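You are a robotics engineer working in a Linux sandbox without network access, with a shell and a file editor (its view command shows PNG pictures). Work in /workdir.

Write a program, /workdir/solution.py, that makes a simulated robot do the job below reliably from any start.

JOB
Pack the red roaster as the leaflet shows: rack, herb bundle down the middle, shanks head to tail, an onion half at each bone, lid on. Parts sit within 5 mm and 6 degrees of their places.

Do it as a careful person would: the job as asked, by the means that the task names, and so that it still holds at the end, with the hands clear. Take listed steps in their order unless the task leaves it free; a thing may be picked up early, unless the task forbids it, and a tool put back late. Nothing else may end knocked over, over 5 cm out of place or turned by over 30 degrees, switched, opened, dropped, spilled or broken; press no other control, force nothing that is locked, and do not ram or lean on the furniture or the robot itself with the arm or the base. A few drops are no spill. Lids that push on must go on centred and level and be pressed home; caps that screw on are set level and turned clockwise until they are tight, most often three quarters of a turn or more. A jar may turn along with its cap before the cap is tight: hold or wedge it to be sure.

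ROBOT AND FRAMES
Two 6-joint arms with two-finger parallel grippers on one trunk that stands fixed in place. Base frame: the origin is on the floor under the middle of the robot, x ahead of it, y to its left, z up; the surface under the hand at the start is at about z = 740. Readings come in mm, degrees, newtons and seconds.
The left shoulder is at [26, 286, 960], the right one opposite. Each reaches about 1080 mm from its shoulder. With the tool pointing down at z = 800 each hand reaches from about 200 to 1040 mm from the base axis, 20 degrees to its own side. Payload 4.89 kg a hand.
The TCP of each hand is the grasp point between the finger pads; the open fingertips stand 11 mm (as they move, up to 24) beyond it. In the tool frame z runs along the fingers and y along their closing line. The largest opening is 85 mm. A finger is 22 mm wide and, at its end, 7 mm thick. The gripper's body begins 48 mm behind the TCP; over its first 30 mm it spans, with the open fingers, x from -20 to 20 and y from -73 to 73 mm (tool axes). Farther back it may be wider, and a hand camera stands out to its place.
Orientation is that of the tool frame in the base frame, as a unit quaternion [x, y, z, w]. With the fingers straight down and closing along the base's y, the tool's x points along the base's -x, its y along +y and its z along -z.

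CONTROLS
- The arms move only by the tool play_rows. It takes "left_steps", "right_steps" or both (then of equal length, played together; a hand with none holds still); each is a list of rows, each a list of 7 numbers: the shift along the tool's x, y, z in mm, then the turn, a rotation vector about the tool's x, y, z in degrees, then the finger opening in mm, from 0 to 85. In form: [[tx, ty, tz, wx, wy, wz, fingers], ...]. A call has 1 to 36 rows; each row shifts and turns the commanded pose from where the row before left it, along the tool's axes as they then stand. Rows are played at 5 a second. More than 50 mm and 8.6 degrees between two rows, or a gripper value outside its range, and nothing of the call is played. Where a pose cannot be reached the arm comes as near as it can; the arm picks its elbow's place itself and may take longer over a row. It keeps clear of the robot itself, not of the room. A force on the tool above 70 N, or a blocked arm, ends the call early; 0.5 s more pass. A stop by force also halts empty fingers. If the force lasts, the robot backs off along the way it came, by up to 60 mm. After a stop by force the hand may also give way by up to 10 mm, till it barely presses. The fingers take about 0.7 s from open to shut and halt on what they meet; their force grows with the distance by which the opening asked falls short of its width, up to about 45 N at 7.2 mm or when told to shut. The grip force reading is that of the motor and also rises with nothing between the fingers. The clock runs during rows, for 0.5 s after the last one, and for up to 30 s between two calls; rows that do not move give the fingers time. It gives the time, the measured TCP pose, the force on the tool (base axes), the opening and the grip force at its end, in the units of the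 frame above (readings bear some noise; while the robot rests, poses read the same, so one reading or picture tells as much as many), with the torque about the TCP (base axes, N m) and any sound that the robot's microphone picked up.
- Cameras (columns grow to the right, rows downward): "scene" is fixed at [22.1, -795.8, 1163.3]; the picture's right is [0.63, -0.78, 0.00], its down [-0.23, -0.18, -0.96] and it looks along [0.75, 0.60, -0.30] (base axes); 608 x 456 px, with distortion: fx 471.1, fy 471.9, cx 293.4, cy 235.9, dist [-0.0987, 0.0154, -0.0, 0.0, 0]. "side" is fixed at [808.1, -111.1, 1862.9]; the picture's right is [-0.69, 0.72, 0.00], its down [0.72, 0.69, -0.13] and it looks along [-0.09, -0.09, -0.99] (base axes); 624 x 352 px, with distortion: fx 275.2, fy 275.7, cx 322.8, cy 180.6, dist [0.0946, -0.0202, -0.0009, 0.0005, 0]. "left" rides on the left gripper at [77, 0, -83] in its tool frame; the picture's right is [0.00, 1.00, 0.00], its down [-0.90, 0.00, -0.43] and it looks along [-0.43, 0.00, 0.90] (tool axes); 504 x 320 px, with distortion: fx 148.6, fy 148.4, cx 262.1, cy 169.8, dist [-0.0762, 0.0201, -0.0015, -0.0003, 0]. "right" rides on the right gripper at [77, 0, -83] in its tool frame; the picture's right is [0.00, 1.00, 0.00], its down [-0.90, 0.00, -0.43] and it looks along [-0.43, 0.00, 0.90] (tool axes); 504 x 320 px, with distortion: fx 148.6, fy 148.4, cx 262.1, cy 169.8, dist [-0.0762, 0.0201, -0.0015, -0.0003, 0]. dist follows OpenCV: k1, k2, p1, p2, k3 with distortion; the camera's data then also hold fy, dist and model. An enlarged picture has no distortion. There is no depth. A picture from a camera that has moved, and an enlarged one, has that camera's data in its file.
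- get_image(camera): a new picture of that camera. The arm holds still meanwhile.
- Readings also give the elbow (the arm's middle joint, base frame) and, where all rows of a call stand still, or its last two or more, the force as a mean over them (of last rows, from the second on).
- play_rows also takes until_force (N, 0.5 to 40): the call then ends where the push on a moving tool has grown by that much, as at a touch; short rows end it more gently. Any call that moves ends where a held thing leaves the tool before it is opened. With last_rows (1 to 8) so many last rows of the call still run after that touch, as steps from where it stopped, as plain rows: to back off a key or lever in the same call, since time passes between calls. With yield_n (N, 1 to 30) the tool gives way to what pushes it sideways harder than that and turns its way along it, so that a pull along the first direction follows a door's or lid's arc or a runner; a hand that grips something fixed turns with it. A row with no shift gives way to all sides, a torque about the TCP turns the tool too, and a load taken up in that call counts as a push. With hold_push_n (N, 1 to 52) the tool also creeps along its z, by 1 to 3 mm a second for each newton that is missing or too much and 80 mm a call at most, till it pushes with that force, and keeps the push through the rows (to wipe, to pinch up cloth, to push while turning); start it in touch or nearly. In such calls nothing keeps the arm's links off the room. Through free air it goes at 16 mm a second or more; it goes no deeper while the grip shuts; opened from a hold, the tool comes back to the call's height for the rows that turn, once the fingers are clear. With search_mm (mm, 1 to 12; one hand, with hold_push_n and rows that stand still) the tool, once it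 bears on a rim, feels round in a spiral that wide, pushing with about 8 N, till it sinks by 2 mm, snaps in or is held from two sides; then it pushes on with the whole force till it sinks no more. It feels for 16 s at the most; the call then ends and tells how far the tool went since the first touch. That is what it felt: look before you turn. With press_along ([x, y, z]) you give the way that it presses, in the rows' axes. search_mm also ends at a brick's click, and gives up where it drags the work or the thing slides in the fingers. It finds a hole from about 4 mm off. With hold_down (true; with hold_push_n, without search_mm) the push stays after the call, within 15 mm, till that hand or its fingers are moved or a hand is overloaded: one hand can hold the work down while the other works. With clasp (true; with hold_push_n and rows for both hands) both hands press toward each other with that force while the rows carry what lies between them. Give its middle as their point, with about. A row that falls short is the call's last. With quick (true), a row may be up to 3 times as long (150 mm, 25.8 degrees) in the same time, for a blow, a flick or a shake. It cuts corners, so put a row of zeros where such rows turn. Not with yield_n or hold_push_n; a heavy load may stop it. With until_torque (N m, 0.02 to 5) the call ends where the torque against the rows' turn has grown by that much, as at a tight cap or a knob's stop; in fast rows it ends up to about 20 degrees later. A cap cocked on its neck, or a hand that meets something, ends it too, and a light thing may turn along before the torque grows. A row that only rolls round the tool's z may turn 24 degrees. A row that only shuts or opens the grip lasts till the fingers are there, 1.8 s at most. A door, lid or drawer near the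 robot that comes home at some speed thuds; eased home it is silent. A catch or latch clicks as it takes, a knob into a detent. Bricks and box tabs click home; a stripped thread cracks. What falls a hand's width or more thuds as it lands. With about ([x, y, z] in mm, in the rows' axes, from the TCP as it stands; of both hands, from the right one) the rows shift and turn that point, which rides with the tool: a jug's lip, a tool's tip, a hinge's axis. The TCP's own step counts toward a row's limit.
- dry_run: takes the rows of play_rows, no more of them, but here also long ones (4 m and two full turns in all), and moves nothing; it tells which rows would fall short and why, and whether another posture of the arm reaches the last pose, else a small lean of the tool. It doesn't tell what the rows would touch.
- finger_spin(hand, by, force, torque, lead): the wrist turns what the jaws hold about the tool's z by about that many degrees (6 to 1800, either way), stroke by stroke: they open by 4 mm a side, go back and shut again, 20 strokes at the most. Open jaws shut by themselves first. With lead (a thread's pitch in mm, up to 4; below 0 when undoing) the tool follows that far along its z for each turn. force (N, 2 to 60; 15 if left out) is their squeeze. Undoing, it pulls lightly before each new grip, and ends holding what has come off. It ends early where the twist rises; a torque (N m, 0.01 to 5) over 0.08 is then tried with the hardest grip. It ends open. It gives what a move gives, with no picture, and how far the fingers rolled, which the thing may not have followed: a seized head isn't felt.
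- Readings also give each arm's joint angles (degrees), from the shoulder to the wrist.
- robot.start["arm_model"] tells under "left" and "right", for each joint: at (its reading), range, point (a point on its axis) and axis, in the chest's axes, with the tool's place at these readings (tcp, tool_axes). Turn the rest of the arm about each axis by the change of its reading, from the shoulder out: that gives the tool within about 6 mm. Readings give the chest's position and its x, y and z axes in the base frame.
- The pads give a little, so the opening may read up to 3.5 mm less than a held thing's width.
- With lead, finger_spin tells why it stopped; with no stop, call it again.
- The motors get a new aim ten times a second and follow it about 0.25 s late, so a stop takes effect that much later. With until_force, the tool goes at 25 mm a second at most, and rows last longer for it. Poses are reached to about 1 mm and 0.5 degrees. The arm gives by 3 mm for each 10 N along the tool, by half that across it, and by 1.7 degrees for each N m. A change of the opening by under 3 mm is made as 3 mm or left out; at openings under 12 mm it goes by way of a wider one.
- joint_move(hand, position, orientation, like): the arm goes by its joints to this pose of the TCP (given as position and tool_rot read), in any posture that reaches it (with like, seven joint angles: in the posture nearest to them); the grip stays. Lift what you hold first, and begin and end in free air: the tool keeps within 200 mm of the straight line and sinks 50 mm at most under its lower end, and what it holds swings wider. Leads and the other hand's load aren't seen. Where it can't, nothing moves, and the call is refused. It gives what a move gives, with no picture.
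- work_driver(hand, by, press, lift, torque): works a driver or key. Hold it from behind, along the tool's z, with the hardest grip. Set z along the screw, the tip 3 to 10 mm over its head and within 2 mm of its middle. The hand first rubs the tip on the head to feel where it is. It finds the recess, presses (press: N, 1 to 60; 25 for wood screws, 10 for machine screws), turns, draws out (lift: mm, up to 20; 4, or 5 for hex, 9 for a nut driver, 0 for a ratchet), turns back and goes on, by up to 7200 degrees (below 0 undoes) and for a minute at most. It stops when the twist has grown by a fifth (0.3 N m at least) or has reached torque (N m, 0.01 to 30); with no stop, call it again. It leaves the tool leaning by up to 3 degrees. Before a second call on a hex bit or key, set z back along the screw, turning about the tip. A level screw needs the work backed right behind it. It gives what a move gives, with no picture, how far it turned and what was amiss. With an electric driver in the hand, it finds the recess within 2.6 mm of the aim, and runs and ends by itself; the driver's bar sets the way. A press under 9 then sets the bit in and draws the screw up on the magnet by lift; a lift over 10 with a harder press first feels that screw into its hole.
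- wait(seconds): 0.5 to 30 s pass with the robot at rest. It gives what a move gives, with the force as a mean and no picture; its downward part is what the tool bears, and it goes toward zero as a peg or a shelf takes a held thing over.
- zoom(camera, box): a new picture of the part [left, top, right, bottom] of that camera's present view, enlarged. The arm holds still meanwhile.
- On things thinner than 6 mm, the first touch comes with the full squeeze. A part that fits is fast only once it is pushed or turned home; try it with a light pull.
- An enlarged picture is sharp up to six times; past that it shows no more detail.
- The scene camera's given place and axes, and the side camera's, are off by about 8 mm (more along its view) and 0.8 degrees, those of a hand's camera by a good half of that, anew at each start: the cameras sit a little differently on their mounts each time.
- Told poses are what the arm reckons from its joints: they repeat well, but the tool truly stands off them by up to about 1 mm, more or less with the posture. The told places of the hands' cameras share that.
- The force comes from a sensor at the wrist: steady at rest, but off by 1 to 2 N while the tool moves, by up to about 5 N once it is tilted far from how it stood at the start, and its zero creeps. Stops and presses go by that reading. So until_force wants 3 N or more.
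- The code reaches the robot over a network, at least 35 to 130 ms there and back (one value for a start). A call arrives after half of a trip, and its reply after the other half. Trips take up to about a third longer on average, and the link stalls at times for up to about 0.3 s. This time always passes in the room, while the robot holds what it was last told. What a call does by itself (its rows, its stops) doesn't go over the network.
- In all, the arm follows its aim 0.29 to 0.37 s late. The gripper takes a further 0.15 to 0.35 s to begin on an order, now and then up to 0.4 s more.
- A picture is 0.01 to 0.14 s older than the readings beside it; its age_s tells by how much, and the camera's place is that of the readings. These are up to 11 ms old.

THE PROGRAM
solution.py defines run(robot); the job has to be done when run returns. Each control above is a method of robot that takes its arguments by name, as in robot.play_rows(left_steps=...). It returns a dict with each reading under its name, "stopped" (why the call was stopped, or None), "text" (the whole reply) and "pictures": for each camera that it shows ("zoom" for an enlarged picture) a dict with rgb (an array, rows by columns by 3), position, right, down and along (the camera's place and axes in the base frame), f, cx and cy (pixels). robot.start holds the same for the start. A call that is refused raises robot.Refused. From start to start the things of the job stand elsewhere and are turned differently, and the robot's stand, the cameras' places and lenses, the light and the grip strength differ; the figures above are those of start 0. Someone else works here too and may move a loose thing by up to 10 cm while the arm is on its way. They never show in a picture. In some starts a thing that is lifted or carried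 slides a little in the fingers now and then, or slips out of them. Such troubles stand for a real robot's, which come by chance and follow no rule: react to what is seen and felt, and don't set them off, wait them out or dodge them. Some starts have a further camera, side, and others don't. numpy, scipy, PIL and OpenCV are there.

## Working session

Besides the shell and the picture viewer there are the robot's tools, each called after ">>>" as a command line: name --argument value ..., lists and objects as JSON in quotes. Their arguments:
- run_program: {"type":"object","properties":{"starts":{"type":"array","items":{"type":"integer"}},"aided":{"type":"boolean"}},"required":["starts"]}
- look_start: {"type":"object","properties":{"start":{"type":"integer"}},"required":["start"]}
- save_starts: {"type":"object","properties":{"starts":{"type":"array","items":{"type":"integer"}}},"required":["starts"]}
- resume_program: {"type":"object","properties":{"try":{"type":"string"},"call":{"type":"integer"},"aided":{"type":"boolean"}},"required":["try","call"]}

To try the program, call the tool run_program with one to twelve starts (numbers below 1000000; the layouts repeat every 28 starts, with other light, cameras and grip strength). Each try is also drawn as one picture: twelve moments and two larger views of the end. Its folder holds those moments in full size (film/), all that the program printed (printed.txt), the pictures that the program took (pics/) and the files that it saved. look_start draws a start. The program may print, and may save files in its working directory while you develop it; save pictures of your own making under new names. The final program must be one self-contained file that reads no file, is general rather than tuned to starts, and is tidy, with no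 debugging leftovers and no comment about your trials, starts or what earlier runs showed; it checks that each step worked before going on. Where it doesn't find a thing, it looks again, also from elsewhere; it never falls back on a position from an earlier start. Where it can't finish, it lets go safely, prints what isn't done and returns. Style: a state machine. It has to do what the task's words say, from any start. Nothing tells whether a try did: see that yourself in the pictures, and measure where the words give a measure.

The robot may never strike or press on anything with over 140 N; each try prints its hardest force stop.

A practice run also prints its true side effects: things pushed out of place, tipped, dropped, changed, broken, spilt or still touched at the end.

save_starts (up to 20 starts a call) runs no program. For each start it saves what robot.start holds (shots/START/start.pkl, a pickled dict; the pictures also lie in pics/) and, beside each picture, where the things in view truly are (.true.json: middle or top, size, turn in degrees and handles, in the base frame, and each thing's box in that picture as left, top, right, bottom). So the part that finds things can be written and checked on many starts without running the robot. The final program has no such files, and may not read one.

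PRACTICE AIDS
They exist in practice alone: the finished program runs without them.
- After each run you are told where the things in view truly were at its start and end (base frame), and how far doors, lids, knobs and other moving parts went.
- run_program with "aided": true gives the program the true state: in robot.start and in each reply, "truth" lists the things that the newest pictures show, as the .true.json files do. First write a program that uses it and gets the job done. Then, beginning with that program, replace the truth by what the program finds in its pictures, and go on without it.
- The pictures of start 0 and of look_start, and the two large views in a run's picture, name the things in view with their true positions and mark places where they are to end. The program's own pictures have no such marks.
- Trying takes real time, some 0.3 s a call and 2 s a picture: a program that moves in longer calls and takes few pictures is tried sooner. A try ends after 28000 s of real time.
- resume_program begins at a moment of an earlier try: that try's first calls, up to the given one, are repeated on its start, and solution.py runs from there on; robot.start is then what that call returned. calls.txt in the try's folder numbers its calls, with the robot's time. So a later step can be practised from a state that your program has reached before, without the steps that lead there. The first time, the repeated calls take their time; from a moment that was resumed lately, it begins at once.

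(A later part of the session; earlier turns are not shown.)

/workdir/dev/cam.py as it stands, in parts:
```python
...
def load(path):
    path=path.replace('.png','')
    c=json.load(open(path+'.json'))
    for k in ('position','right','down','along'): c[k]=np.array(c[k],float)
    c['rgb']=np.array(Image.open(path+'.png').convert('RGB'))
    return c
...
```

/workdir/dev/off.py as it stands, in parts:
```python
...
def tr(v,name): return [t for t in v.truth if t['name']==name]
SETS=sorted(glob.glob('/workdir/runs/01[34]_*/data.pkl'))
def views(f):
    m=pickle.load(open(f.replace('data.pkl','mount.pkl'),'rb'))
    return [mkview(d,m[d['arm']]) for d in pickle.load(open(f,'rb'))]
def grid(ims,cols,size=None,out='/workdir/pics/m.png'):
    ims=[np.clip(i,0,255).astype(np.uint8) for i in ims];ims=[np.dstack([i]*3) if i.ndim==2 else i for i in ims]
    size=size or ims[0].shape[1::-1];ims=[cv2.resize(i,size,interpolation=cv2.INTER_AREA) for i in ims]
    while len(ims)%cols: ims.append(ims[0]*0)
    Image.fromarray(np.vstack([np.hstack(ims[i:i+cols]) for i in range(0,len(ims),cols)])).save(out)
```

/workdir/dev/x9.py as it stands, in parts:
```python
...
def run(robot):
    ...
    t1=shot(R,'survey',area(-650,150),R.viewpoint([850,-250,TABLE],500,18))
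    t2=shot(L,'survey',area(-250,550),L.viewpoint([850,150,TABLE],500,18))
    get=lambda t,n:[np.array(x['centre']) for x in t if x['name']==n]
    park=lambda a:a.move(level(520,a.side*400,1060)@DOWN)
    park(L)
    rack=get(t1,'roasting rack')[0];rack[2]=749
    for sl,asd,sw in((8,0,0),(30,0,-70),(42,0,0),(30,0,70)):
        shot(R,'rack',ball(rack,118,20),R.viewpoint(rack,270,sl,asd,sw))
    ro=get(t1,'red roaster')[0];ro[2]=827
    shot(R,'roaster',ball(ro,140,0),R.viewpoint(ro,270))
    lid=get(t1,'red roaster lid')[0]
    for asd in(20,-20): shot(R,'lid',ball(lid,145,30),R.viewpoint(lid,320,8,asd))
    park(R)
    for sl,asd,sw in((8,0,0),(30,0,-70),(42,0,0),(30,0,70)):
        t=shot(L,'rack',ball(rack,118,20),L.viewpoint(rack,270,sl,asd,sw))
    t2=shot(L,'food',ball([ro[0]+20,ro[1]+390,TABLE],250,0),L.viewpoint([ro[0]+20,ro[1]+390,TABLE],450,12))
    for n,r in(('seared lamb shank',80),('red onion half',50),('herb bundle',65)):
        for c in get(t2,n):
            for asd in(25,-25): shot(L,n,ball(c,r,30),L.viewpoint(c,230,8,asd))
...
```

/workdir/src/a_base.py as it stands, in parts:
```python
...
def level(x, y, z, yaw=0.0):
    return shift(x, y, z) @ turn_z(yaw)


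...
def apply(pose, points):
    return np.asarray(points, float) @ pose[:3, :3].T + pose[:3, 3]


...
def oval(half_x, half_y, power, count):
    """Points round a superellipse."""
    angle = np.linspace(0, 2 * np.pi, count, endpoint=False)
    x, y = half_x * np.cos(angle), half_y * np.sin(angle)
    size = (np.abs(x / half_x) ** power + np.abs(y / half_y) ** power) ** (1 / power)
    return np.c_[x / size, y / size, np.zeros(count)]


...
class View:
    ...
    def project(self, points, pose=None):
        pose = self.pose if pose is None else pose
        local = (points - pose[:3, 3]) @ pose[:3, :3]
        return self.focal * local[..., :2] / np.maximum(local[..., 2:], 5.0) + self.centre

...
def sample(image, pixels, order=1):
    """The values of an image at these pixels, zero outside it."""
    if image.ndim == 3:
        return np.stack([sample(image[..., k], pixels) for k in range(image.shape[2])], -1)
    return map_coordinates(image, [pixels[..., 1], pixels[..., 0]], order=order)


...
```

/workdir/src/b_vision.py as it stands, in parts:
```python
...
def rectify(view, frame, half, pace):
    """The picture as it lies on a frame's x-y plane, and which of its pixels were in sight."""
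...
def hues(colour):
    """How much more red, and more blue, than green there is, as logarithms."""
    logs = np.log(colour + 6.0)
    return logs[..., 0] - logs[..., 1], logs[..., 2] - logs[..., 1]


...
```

View /workdir/pics/m.png

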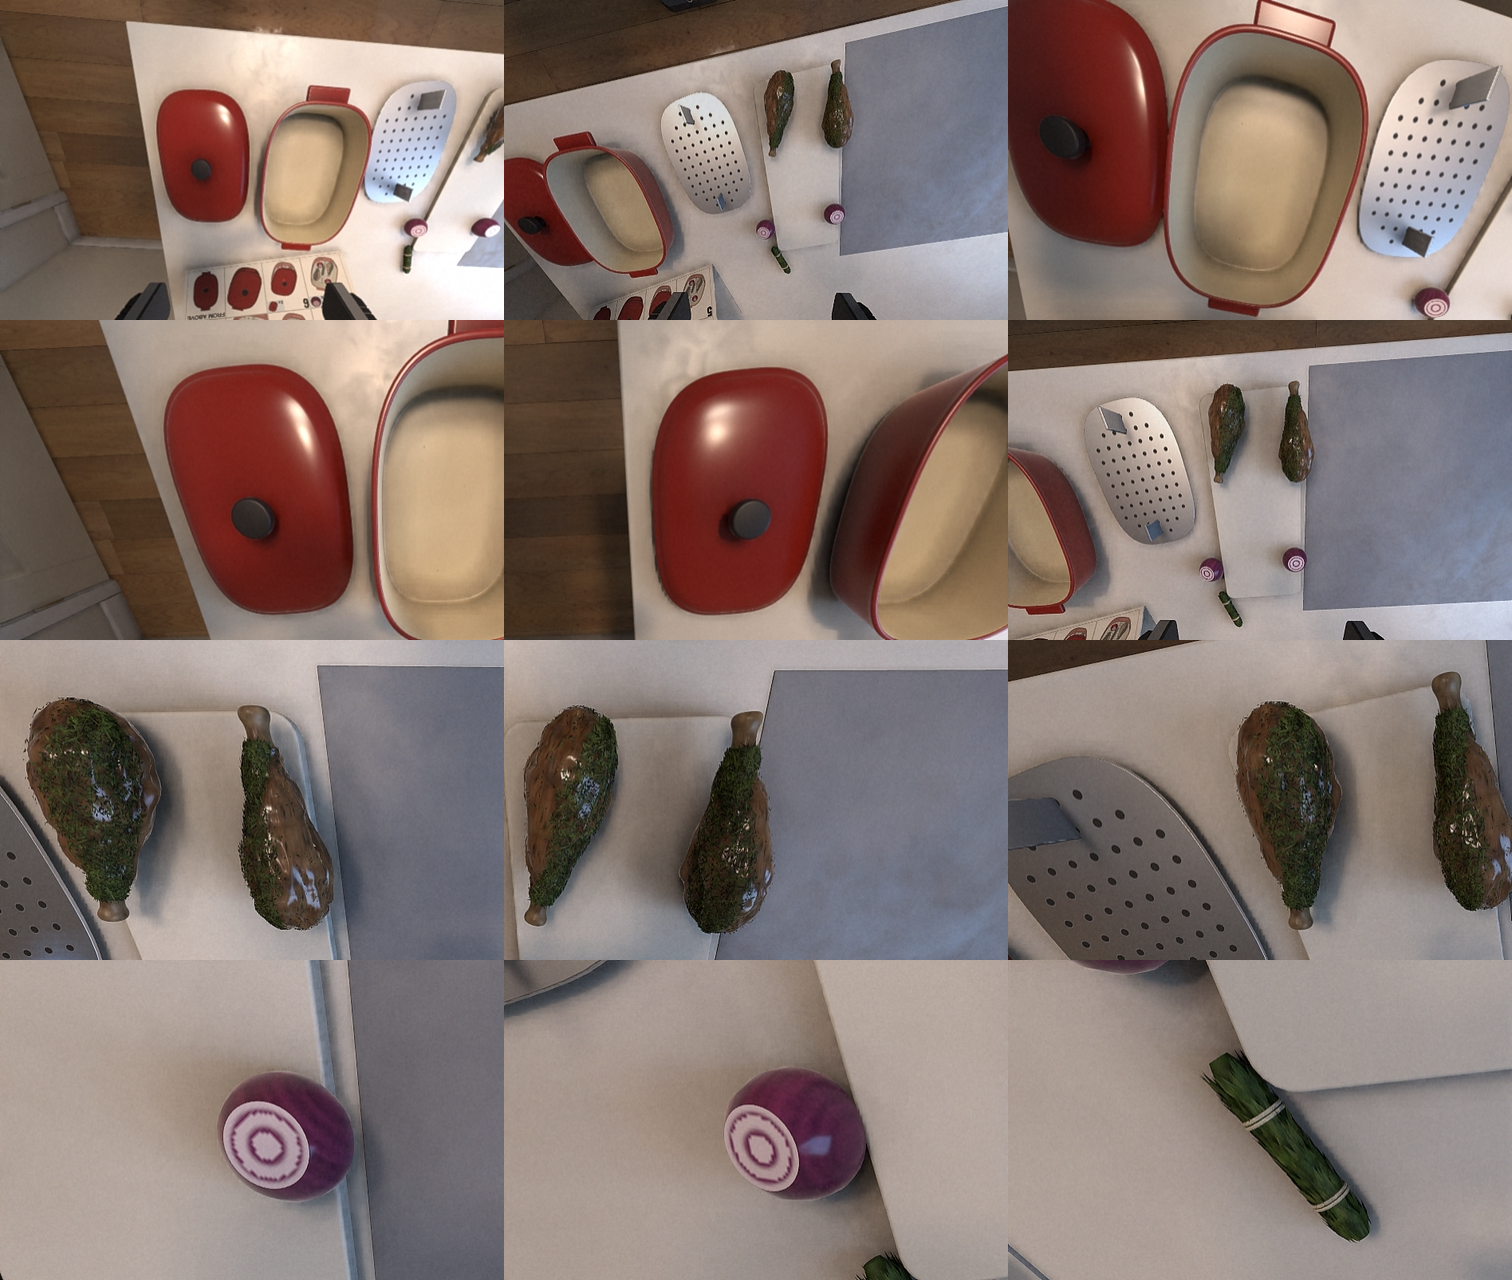

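```bash
cd /workdir && cat dev/fitshank.py; python3 -c "
import numpy as np
np.set_printoptions(linewidth=170,suppress=True,precision=1)
print(np.load('dev/shankC.npy'));t=np.load('dev/tex.npy');print(t.shape,t.dtype)"; cat dev/clear3.py; cat dev/clear.py
```

```text
import sys; sys.path.insert(0,'/workdir/dev')
from rect import *
import pickle
from scipy.ndimage import distance_transform_edt as edt, map_coordinates
XS=np.array([-62.5,-61.5,-59,-55,-50,-44,-37,-30,-22,-14,-6,2,10,18,26,34,41,46,50,54,58,61,62.5])
NA=48;K=4
TH=np.arange(NA)*2*np.pi/NA
BAS=np.stack([np.ones(NA)]+[f(k*TH) for k in range(1,K+1) for f in (np.cos,np.sin)])
DIR=np.stack([0*TH,np.cos(TH),np.sin(TH)],1)
def mesh(C):
    r=C@BAS
    V=r[...,None]*DIR; V[...,0]=XS[:,None]
    return V
def normals(V):
    a=np.gradient(V,axis=0);b=np.roll(V,-1,1)-np.roll(V,1,1)
    N=np.cross(b,a);return N/np.maximum(1e-9,np.linalg.norm(N,axis=2,keepdims=True))
def rim(c,W,N):
    uv=proj(c,W.reshape(-1,3)).reshape(*W.shape[:2],2)
    m=np.zeros(c['rgb'].shape[:2],np.uint8)
    for a,b in zip(uv[:-1],uv[1:]):
        cv2.fillConvexPoly(m,cv2.convexHull((np.vstack([a,b])*16).round().astype(np.int32)),1,shift=4)
    d=edt(m)
    v=W-c['position'];v/=np.linalg.norm(v,axis=2,keepdims=True)
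    dd=map_coordinates(d,[uv[...,1],uv[...,0]],order=1,cval=99)
    nv=(N*v).sum(2)
    ok=(dd<1.6)&((np.abs(nv)<0.1)|(np.arange(len(XS))[:,None]%(len(XS)-1)==0))
    ok&=(uv[...,1]>3)&(uv[...,1]<315)
    return ok,uv,v,m
if __name__=='__main__':
    cs=pickle.load(open('dev/orbit0.pkl','rb'))
    O=np.array([721.5,399.5,767.]);R=Rz(-1)
    C=np.zeros((len(XS),len(BAS)));C[:,0]=np.interp(XS,[-62.5,-59,-55,-45,-30,-10,10,30,45,52,58,62.5],[5,14,19,24,26,24,19,13,8,6,7.5,4])
    for c in cs:
        c['sd']=np.where(c['mask'],-(edt(c['mask'])-.5),edt(~c['mask'])-.5);c['sh']=np.zeros(2)
    n=C.size
    for it in range(14):
        V=mesh(C);N=normals(V)@R.T;W=V@R.T+O
        A=[];b=[];w=[]
        for c in cs:
            ok,uv,v,m=rim(c,W,N);uv=uv+c['sh']
            i,j=np.nonzero(ok)
            e=map_coordinates(c['sd'],[uv[i,j,1],uv[i,j,0]],order=1)
            sc=((W[i,j]-c['position'])@c['along'])/c['f']
            n2=np.stack([N[i,j]@c['right'],N[i,j]@c['down']],1)
            ww=1/(1+(e*sc/np.where(e>0,0.8,1.2))**2)
            if it>3: c['sh']+=0.5*np.linalg.solve((n2.T*ww)@n2+3*np.eye(2),-(n2.T*ww)@e-3*c['sh'])
            g=(N[i,j]*(DIR[j]@R.T)).sum(1)
            a=np.zeros((len(i),*C.shape));a[np.arange(len(i)),i]=BAS.T[j]*g[:,None]
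            A.append(a.reshape(len(i),-1));b.append(-e*sc);w.append(ww)
        A=np.vstack(A);b=np.concatenate(b);w=np.concatenate(w)
        D=np.diff(np.eye(len(XS)),1,axis=0);lam=np.array([0.02,1,1,2,2,3,3,4,4])
        S=np.kron(D.T@D,np.diag(lam))+np.kron(np.eye(len(XS)),np.diag([0,.05,.05,.3,.3,1,1,2,2]))
        C+=0.7*np.linalg.solve((A.T*w)@A+S+np.eye(n)*.5,(A.T*w)@b-S@C.ravel()).reshape(C.shape)
        print(it,len(b),np.median(np.abs(b)))
    np.set_printoptions(linewidth=150,suppress=True);print(np.c_[XS,C].round(1));V=mesh(C);print(V.min((0,1)),V.max((0,1)))
    print(np.array([c['sh'] for c in cs]).round(1).T)
    np.save('dev/shankC.npy',C)
    vis=[];N=normals(V)@R.T;W=V@R.T+O
    T=[];Wt=[]
    xs=np.arange(-62,62.1,.5);th=np.radians(np.arange(-180,180,1.))
    Cf=np.stack([np.interp(xs,XS,C[:,k]) for k in range(9)],1);B=np.stack([np.ones(360)]+[f(k*th) for k in range(1,K+1) for f in (np.cos,np.sin)])
    Vf=(Cf@B)[...,None]*np.stack([0*th,np.cos(th),np.sin(th)],1);Vf[...,0]=xs[:,None];Nf=normals(Vf)@R.T;Wf=Vf@R.T+O
    for c in cs:
        ok,uv,v,m=rim(c,W,N)
        im=(255*(c['rgb']/255.)**0.6).astype(np.uint8)
        for p in uv[ok]+c['sh']: cv2.circle(im,tuple(p.round().astype(int)),0,(255,0,255))
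        vis.append(im[:,80:424])
        q=(proj(c,Wf.reshape(-1,3))+c['sh']).reshape(len(xs),360,2).astype(np.float32)
        v=c['position']-Wf;v/=np.linalg.norm(v,axis=2,keepdims=True)
        t=cv2.remap(c['rgb'],q[...,0],q[...,1],cv2.INTER_LINEAR).astype(float)
        T.append(t);Wt.append(np.clip((Nf*v).sum(2)-0.3,0,1)**3/(1+(t[...,2]/50)**4))
    T=np.array(T);Wt=np.array(Wt)[...,None];tex=(T*Wt).sum(0)/(Wt.sum(0)+1e-9)
    np.save('dev/tex.npy',tex)
    Image.fromarray(np.clip(255*(tex/120)**0.8,0,255).astype(np.uint8)).resize((1080,747)).save('pics/m2.png')
    Image.fromarray(np.vstack([np.hstack(vis[i:i+6]) for i in range(0,24,6)])).save('pics/m.png')
[[ 4.9 -0.4 -1.3 -1.1  0.7  0.3  0.1 -0.4 -0.1]
 [ 8.3 -0.7 -1.6 -0.6  0.9  0.2  0.4 -0.4  0.2]
 [13.2  0.3 -2.   0.3  1.5  0.2  0.5 -0.6 -0. ]
 [17.7  0.5 -2.6 -0.4  1.4  0.   0.5 -0.3 -0.3]
 [20.9  0.4 -1.8 -0.9  1.1 -0.6  0.3 -0.2 -0.4]
 [23.8  0.7 -1.4 -1.1  0.9 -0.6 -0.1 -0.2 -0.1]
 [25.5  0.3 -0.9 -1.8  0.4 -0.6 -0.4 -0.  -0. ]
 [26.2 -0.2 -1.2 -1.3  0.3 -0.8 -0.4  0.1  0. ]
 [26.4  0.3 -1.  -0.3  0.1 -0.4 -0.7 -0.3 -0.3]
 [25.1  0.5 -0.3 -0.1  0.5  0.  -0.4 -0.4 -0.3]
 [23.3  1.2 -0.3 -0.6  0.4 -0.  -0.1 -0.6 -0.2]
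 [21.1  1.3 -0.8 -1.  -0.4 -0.  -0.1 -0.3  0. ]
 [18.6  0.7 -1.2 -0.9 -0.5  0.4  0.1 -0.  -0. ]
 [16.  -0.1 -1.1  0.2 -0.5  0.6  0.  -0.1  0.1]
 [13.7  1.1 -1.1  0.5 -0.6  0.3  0.1  0.   0.2]
 [11.7  2.6 -1.4 -0.3 -0.1  0.1  0.3  0.4 -0.1]
 [10.   1.8 -0.5 -0.2  0.1  0.5  0.2  0.2 -0.2]
 [ 8.4  1.9 -0.2 -0.1 -0.5  0.2  0.1  0.1 -0.1]
 [ 5.9  1.4 -1.7  0.2 -0.7  0.2  0.1  0.1  0.2]
 [ 5.7  1.3 -2.   0.  -0.5  0.   0.1 -0.   0.2]
 [ 6.9  1.4 -2.  -0.1 -0.3 -0.   0.2 -0.1  0.2]
 [ 7.2  1.3 -2.1 -0.1 -0.5 -0.   0.2  0.1  0.2]
 [ 6.9  1.5 -1.8 -0.3 -0.3 -0.1  0.2  0.   0.1]]
(249, 360, 3) float64
from clear import *
import clear
from scipy.optimize import minimize
def shank(P,s):
    Q=P*[s,s,1]-[-29,41,39.2];r=np.interp(Q[:,0],XS,C[:,0])+.5
    a=np.abs(Q[:,0])-62.5;b=np.hypot(Q[:,1]-np.interp(Q[:,0],XS,C[:,1]),Q[:,2]-np.interp(Q[:,0],XS,C[:,2]))-r
    return np.hypot(np.maximum(a,0),np.maximum(b,0))+np.minimum(np.maximum(a,b),0)
clear.shank=shank
for up,w in((10,45.1),(14,43.1),(18,39.2),(21,36)):
  G0=gripper(w+4,True)
  for ml in (0,5,10):
    def ev(x):
        yaw,lean,pitch,ox=x;lean=np.clip(lean,-ml,ml);ox=np.clip(ox,-5,5)
        R=Rz(yaw)@Rx(lean)@Ry(pitch)@np.diag([-1.,1,-1])
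        c=np.array([70.5,38,13.2+6]);p=c-R[:,2]*(tipz(w)+up-6)+R[:,0]*ox
        return report(G0@R.T+p,'onion'),(yaw,lean,pitch,ox)
    best=min((minimize(lambda x:-min(ev(x)[0].values()),x0,method='Nelder-Mead',options=dict(initial_simplex=np.vstack([x0,x0+np.diag([8,4,6,3])]),maxfev=200)) for x0 in np.array([[50,-3,-10,0.],[40,0,-15,-3],[105,-5,-10,0],[65,-3,-10,-3]])),key=lambda r:r.fun)
    d,x=ev(best.x);print(up,ml,np.round(x,1),{k:round(float(v),1) for k,v in d.items()})
import sys; sys.path.insert(0,'/workdir/dev')
from fitshank import *
from lib0 import Rx,Ry
import itertools
C=np.load('/workdir/dev/shankC.npy');SV=mesh(C)
def tipz(w): return 11+np.sqrt(57.5**2-(w/2-5.5)**2)-44
def seg(a,b,hx,step=4):
    a=np.array(a,float);b=np.array(b,float);n=int(np.linalg.norm(a-b)/step)+2
    t=np.linspace(0,1,n)[:,None];P=a+(b-a)*t
    return np.vstack([np.c_[np.full(n,x),P] for x in np.linspace(-hx,hx,int(2*hx/7)+2)])
def gripper(w,hull=True):
    t=tipz(w);h=w/2
    ang=np.arcsin((37-(h-5.5))/57.5/1.0)
    ky=62+6-(85-w)**2*0.0013;kz=-87.5+(85-w)*0.3
    P=[seg((h,t),(h+7.5,t),11),seg((h+7.5,t),(h+7.5,t-37),11),seg((h,t),(h,t-37),11)]
    if hull: P+=[seg((h+13.5,t-6.5),(h+31,t-47),7.5)]
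    else: P+=[seg((h+13.5,t-6.5),(h+13.5,t-38),7.5),seg((h+13.5,t-40),(h+31,t-47),7.5)]
    P+=[seg((h+31,t-47),(ky,kz),14),seg((h+5,t-40),(h+31,t-47),14),seg((h+2,t-45),(h-3,t-58),14),seg((h*.7+9,t-60),(19,-80),19.5),seg((h*.7-3,t-60),(7,-80),19.5),seg((0,-48),(17,-48),15),seg((ky,kz),(40,-90),14)]
    P=np.vstack(P);P=np.vstack([P,P*[1,-1,1]])
    B=[(x,y,z) for x in(-54,-42,-31) for y in(-20,0,20) for z in(-73,-92,-111)]+[(x,y,z) for x,z in((85,-73),(97,-95),(64,-83)) for y in(-13,0,13)]+[(38*np.cos(a),38*np.sin(a),z) for a in np.arange(0,6.2,.5) for z in(-93,-130)]
    return np.vstack([P,B])
def wall(P):
    f=np.clip((P[:,2]-4)/84,0,1);a=113+8*f;b=78+8*f;n=3.1
    r=((np.abs(P[:,0])/a)**n+(np.abs(P[:,1])/b)**n)**(1/n)
    g=np.hypot((np.abs(P[:,0])/a/r)**(n-1)/a,(np.abs(P[:,1])/b/r)**(n-1)/b)
    d=np.abs((r-1)/g-2.5)-2.5;dz=P[:,2]-88
    d=np.where((r>1)&(dz<0),-(r-1)/g,d)
    return np.where(dz>0,np.hypot(np.maximum(d,0),dz),d)
def box(P,c,h):
    q=np.abs(P-c)-h;return np.linalg.norm(np.maximum(q,0),axis=1)+np.minimum(q.max(1),0)
def tabs(P): return box(np.abs(P),[80,0,40],[13,2,26])
def herb(P): return np.hypot(np.maximum(np.abs(P[:,0])-42,0),np.hypot(P[:,1],P[:,2]-22.2))-10.5
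def shank(P,s):
    Q=P*[s,s,1]-[-28,41,39.2];r=np.interp(Q[:,0],XS,C[:,0])+1.5
    return np.hypot(np.maximum(np.abs(Q[:,0])-62.5,0),np.maximum(np.hypot(Q[:,1],Q[:,2])-r,0))
def report(P,what):
    d=dict(wall=wall(P).min(),tab=tabs(P).min(),plate=P[:,2].min()-13.2,herb=herb(P).min())
    if what=='shank': d['other']=shank(P,-1).min()
    else: d['s1']=shank(P,1).min();d['s2']=shank(P,-1).min()
    return d
if __name__=='__main__':
  for hull in(True,False):
    out=[]
    for lean,pitch,gx,deep in itertools.product((10,14,17,20,23,26,30),(-20,-10,0,10,20,30),(-28,-24,-20,-16,-12),(4,7,10)):
        R=Rx(lean)@Ry(pitch)@np.diag([-1.,1,-1])
        V=SV.reshape(-1,3);L=(V-[gx,0,0])@R;near=np.abs(L[:,0])<11
        lo,hi=L[near,1].min(),L[near,1].max();w=hi-lo
        p=np.array([-28+gx,41,39.2])+R@[0,(lo+hi)/2,deep-tipz(w)]
        d=report(gripper(w+4,hull)@R.T+p,'shank');out.append((min(d.values()),lean,pitch,gx,deep,w,d))
    for deep in(4,7,10):
        for o in sorted([o for o in out if o[4]==deep],key=lambda o:-o[0])[:4]: print(hull,np.round(o[:6],1),{k:round(float(v),1) for k,v in o[6].items()})
    out=[]
    for yaw,lean,pitch,low in itertools.product(range(0,180,10),(0,5,10,15,-5,-10,-15),(0,10,20,30,-10,-20,-30),(1,)):
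        R=Rz(yaw)@Rx(lean)@Ry(pitch)@np.diag([-1.,1,-1])
        G=gripper(50,hull)@R.T
        c=np.array([70,38,21.2]);p=c-R[:,2]*(tipz(46)-5)
        lift=max(0,13.2+1-(G[:,2].min()+p[2]));p=p-R[:,2]*lift
        d=report(G+p,'onion');d.pop('plate');out.append((min(d.values()),yaw,lean,pitch,5-lift,d))
    for deep in(-4,0,2,4):
        for o in sorted([o for o in out if o[4]>=deep],key=lambda o:-o[0])[:3]: print(hull,'onion',np.round(o[:5],1),{k:round(float(v),1) for k,v in o[5].items()})
```

```bash
cd /workdir && cat > dev/t4.py <<'E'
exec(open('/workdir/dev/off.py').read())
t=np.load('dev/tex.npy');r,b=hues(t)
ims=[]
for k in (0,3,5,7):
    V=views(SETS[k])
    for i in (14,22,23):
        ims.append(255*(V[i].rgb/255.)**0.7)
grid(ims,3,(504,320))
Image.fromarray(np.clip(255*(t/120)**0.8,0,255).astype(np.uint8)).resize((1080,747)).save('pics/m2.png')
E
python3 dev/t4.py; ls runs/012_start0 runs/011_start0 runs/012_start0/pics | head -80
```

```text
runs/011_start0:
calls.txt
film
film.png
pics
printed.txt
solution.py

runs/012_start0:
calls.txt
film
film.png
pics
printed.txt
solution.py

runs/012_start0/pics:
000_left.json
000_left.png
000_right.json
000_right.png
000_scene.json
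000_scene.png
000_side.json
000_side.png
001_side.json
001_side.png
014_side.json
014_side.png
020_side.json
020_side.png
033_side.json
033_side.png
039_side.json
039_side.png
052_side.json
052_side.png
058_side.json
058_side.png
072_side.json
072_side.png
078_side.json
078_side.png
092_side.json
092_side.png
098_side.json
098_side.png
099_side.json
099_side.png
111_side.json
111_side.png
117_side.json
117_side.png
128_side.json
128_side.png
134_side.json
134_side.png
145_side.json
145_side.png
151_side.json
151_side.png
163_side.json
163_side.png
169_side.json
169_side.png
184_side.json
184_side.png
189_side.json
189_side.png
```

View /workdir/pics/m.png

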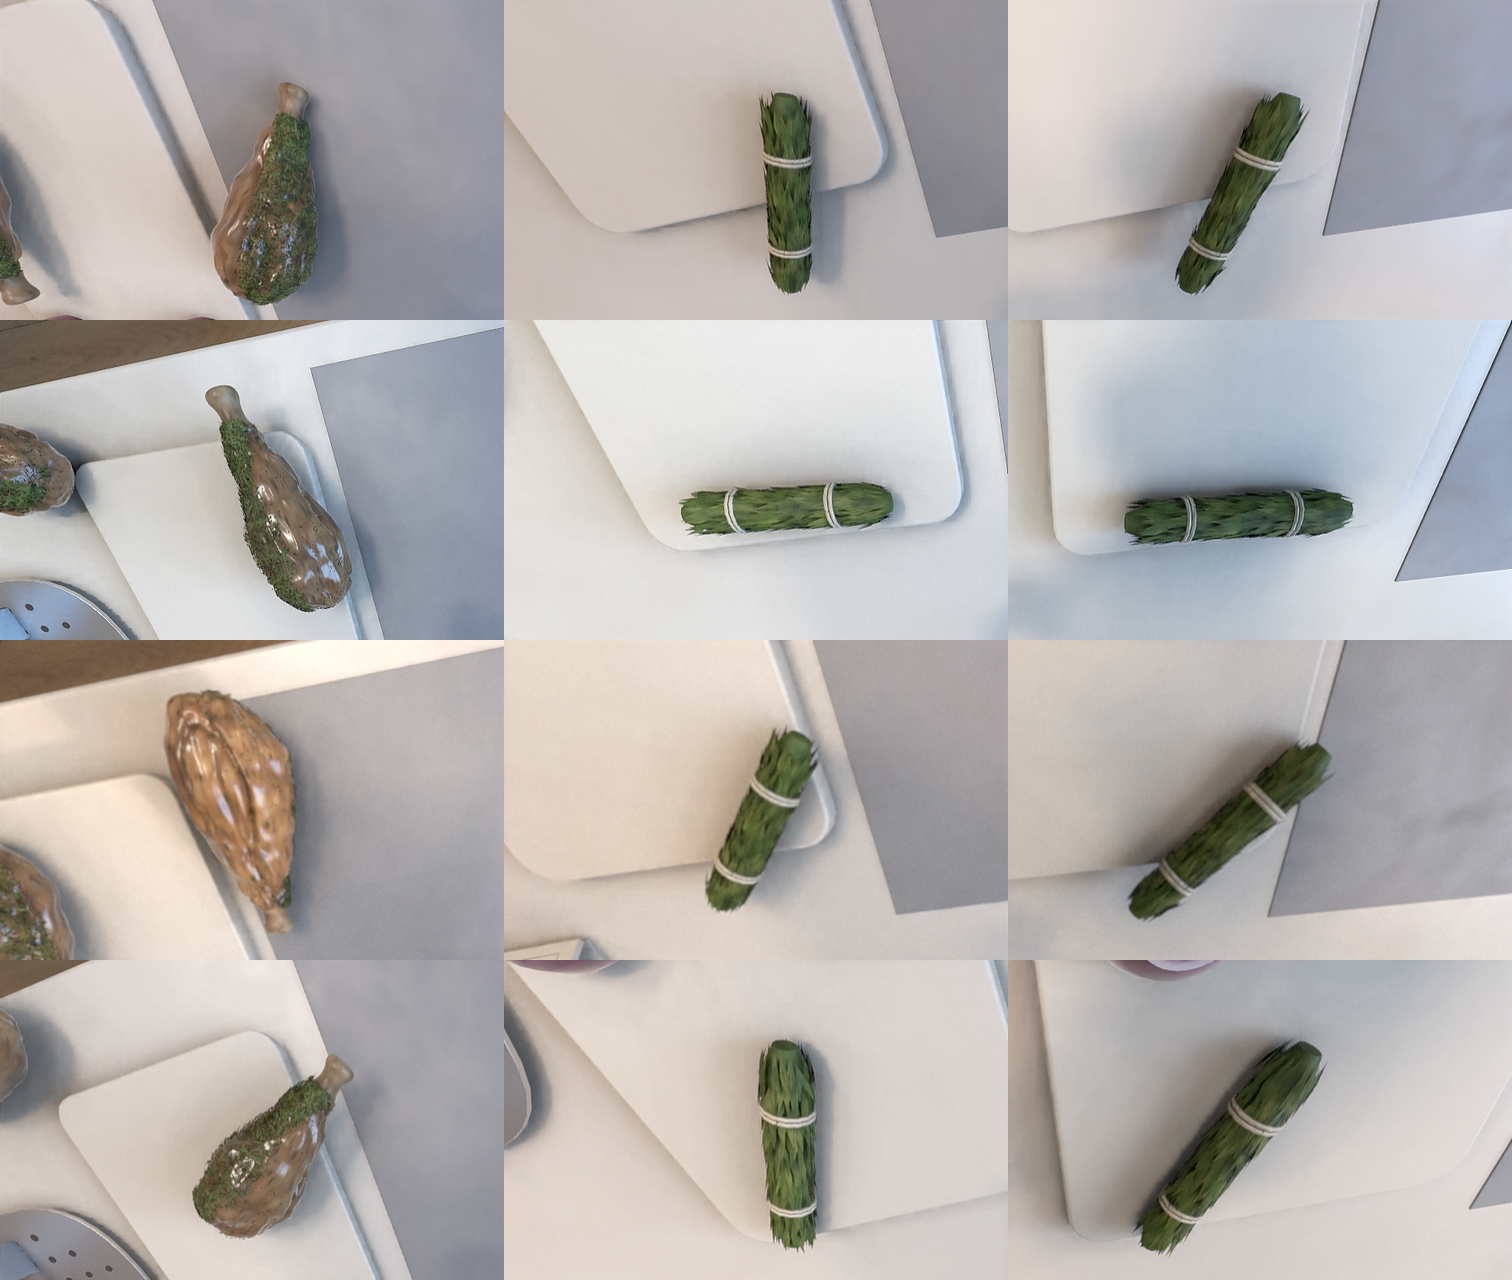

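View /workdir/pics/m2.png

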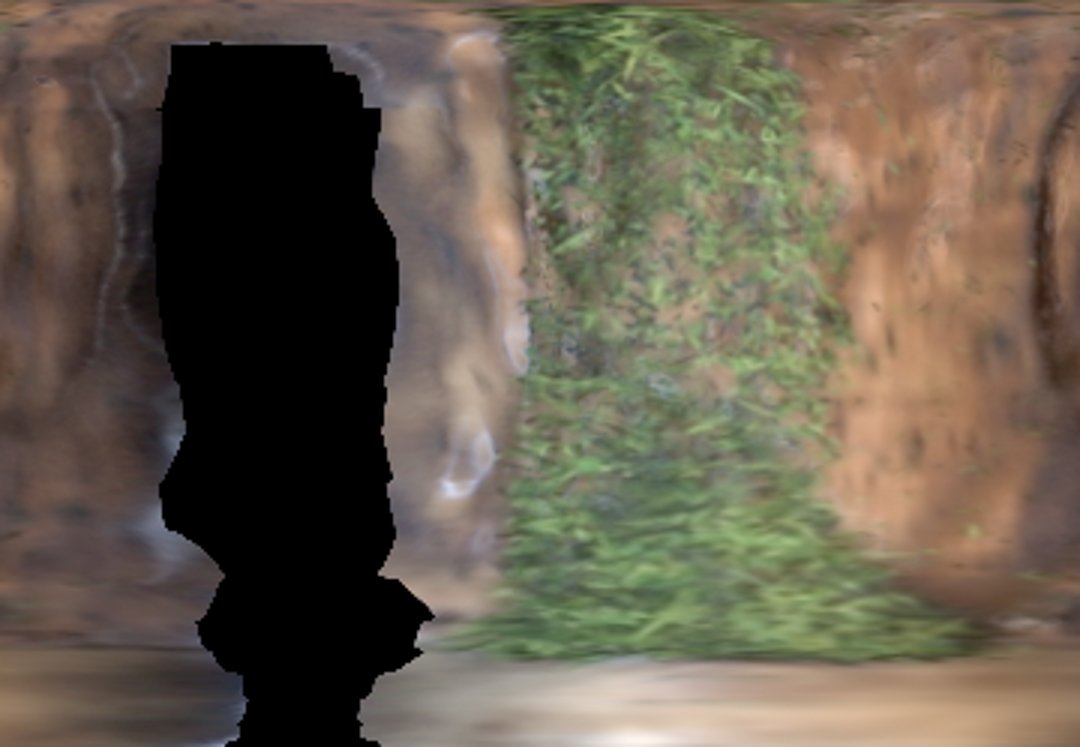

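```bash
cd /workdir && cat > dev/t5.py <<'E'
exec(open('/workdir/dev/off.py').read())
import matplotlib
E
python3 dev/t5.py; cat > dev/t5.py <<'E'
exec(open('/workdir/dev/off.py').read())
rng=np.random.default_rng(0)
ims=[]
for f in SETS:
    V=views(f);im=np.full((400,400,3),255,np.uint8)
    def put(c,col):
        r,b=hues(c)
        for x,y in zip(r,b): cv2.circle(im,(int(130+x*130),int(170-y*130)),0,col)
        return np.median(c,0).astype(int)
    out=[]
    for i,v in enumerate(V):
        if i in(0,1,13):
            c=v.colour.reshape(-1,3);c=c[c.min(1)>np.percentile(c.min(1),75)];m=put(c[rng.integers(0,len(c),400)],(0,0,0));out.append(m)
    for v in (V[13],):
        for t in v.truth:
            c=np.array(t['centre']);n=t['name']
            if 'shank' in n: P=apply(level(*c,t['yaw']),rng.uniform([-50,-10,0],[20,10,0],(300,3)));col=(200,120,0)
            elif 'onion' in n: P=c+oval(19,19,2,200);col=(200,0,200)
            elif 'herb' in n: P=apply(level(*c,t['yaw']+90),rng.uniform([-40,-5,0],[40,5,0],(300,3)));col=(0,160,0)
            else: continue
            out.append(put(sample(v.colour,v.project(P)),col))
    v=V[0]
    for t in v.truth:
        c=np.array(t['centre']);n=t['name']
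        if n=='red roaster lid': P=c+rng.uniform([-90,-60,0],[90,60,0],(300,3));col=(255,0,0)
        elif n=='red roaster': P=c+rng.uniform([-90,-60,44],[90,60,44],(300,3));col=(0,180,220)
        else: continue
        out.append(put(sample(v.colour,v.project(P)),col))
    v=V[1];c=v.colour[:12,:150].reshape(-1,3);put(c[::6],(0,0,255))
    for k in(-1,-.5,0,.5,1,1.5):
        cv2.line(im,(int(130+k*130),0),(int(130+k*130),400),(200,200,200));cv2.line(im,(0,int(170-k*130)),(400,int(170-k*130)),(200,200,200))
    ims.append(im);print(f[-16:-9],*out)
grid(ims,4)
E
python3 dev/t5.py
```

```text
start30 [216 199 190] [195 184 184] [222 209 207] [93 72 54] [109  77  82] [78 69 47] [114  78  83] [52 58 30] [190 159 124] [72 21 19]
start56 [184 184 192] [197 197 205] [202 200 203] [75 63 43] [67 36 57] [68 62 43] [94 56 84] [38 45 24] [119 112  99] [71 22 21]
start61 [242 224 215] [176 168 167] [179 170 167] [61 53 36] [76 38 58] [57 53 36] [81 55 68] [45 53 33] [197 165 126] [115  33  27]
start62 [233 213 195] [250 253 254] [201 202 204] [71 66 50] [100  79 101] [57 56 35] [118 102 117] [54 65 38] [193 162 120] [98 29 23]
start63 [234 224 216] [222 217 209] [198 191 185] [73 61 41] [79 45 67] [68 62 40] [82 45 68] [60 69 37] [204 179 144] [107  33  27]
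start64 [193 184 182] [235 218 210] [208 191 181] [135  96  73] [92 56 76] [83 71 46] [125  90 101] [55 59 31] [135 120  97] [62 20 19]
start71 [242 220 202] [194 187 178] [219 207 193] [85 67 43] [150 133 126] [77 69 44] [154 126 119] [72 80 43] [212 176 125] [97 29 22]
start72 [181 175 173] [205 194 190] [207 195 191] [95 78 60] [92 54 77] [96 69 48] [99 72 88] [62 68 39] [109  97  80] [78 23 19]
start75 [182 179 177] [155 158 162] [145 146 147] [47 45 30] [57 34 56] [45 44 26] [59 36 54] [37 45 25] [137 124 101] [68 22 18]
start77 [188 181 171] [186 181 175] [166 161 154] [76 55 38] [94 77 82] [55 51 34] [75 50 62] [40 46 22] [149 131 100] [97 28 22]
start81 [214 201 187] [230 206 185] [221 197 177] [76 63 44] [91 55 64] [78 67 42] [106  74  83] [50 52 24] [180 153 112] [83 26 20]Traceback (most recent call last):
  File "/workdir/dev/t5.py", line 2, in <module>
    import matplotlib
ModuleNotFoundError: No module named 'matplotlib'
```

View /workdir/pics/m.png

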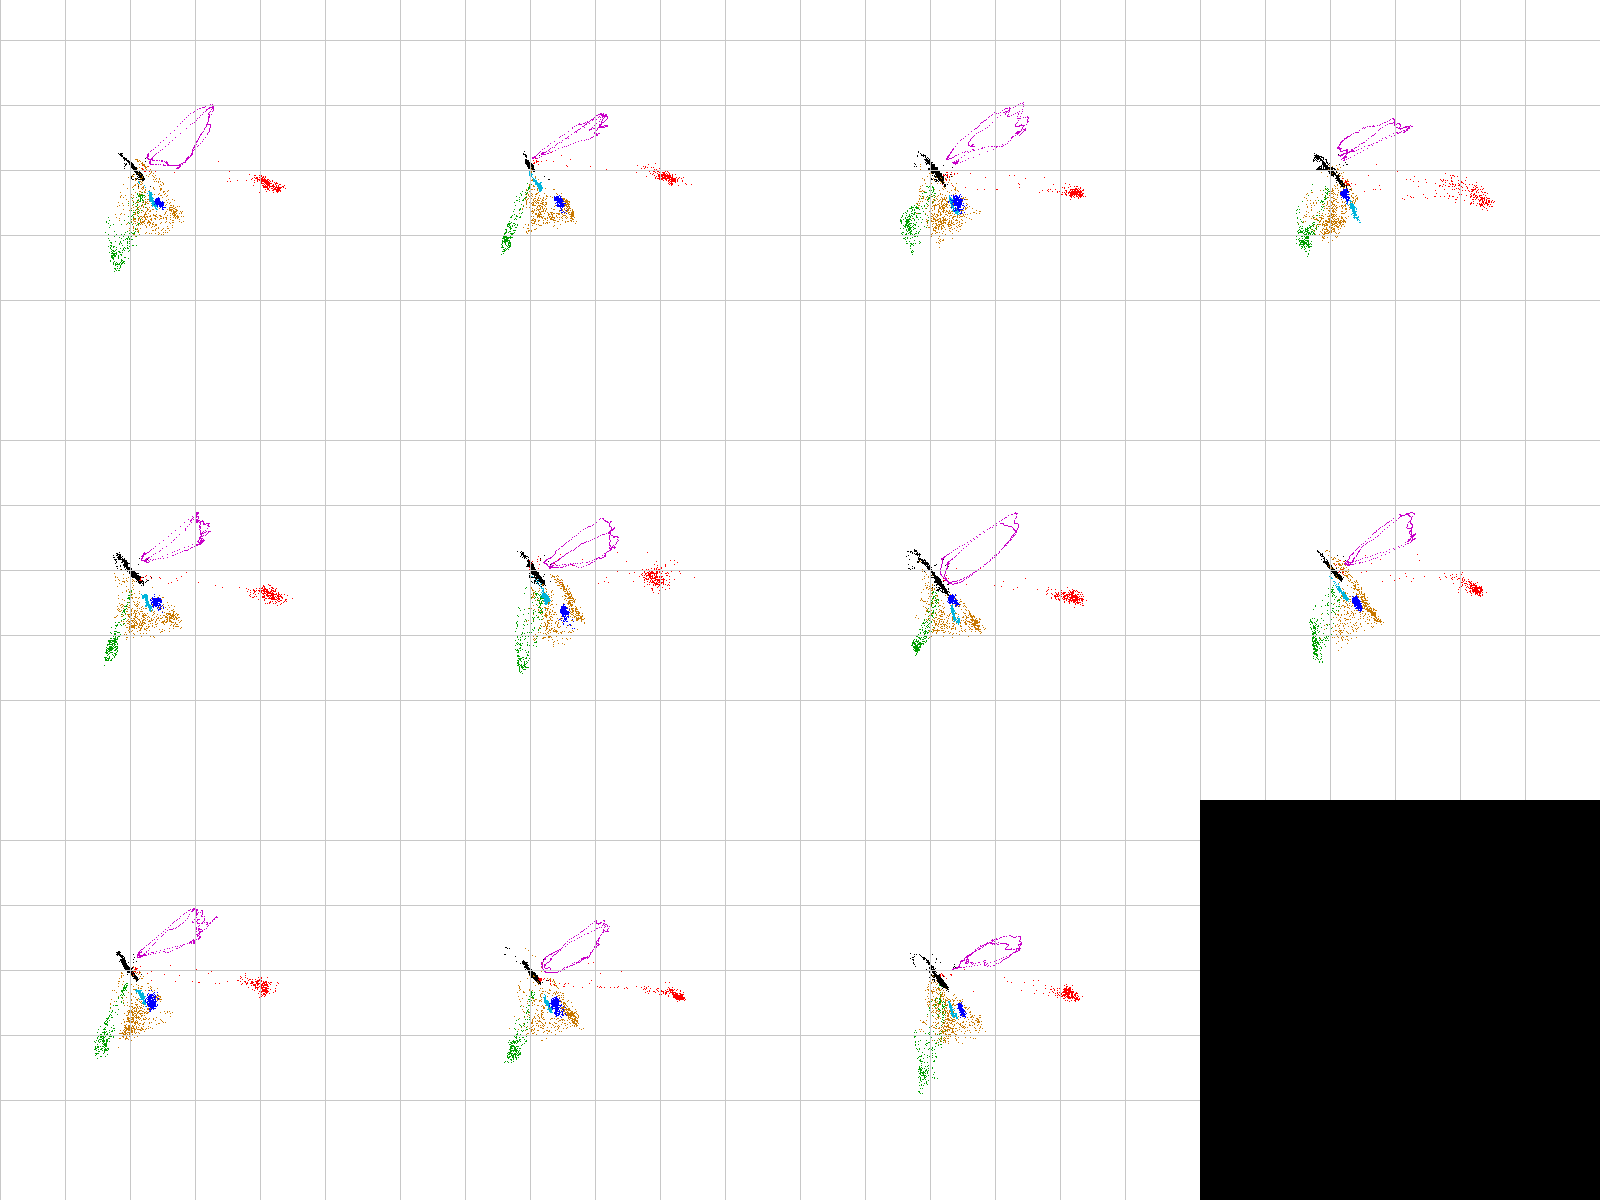

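```bash
cd /workdir && cat > dev/t6.py <<'E'
exec(open('/workdir/dev/off.py').read())
ims=[]
for f in SETS:
    V=views(f)
    for v in V[22:24]:
        t=tr(v,'herb bundle')[0]
        im,ok,_=rectify(v,level(*t['centre'],t['yaw']+90),(55,22),0.25)
        im=(255*(im/255)**0.7).astype(np.uint8).copy()
        for x in(-45,-25,0,25,45): cv2.line(im,(int((x+55)*4),0),(int((x+55)*4),14),(255,0,0))
        cv2.putText(im,'%s %d'%(f[-11:-9],t['tilt']),(5,170),0,.6,(0,0,255))
        ims.append(im)
grid(ims,4)
E
python3 dev/t6.py
```

```text
(no output)
```

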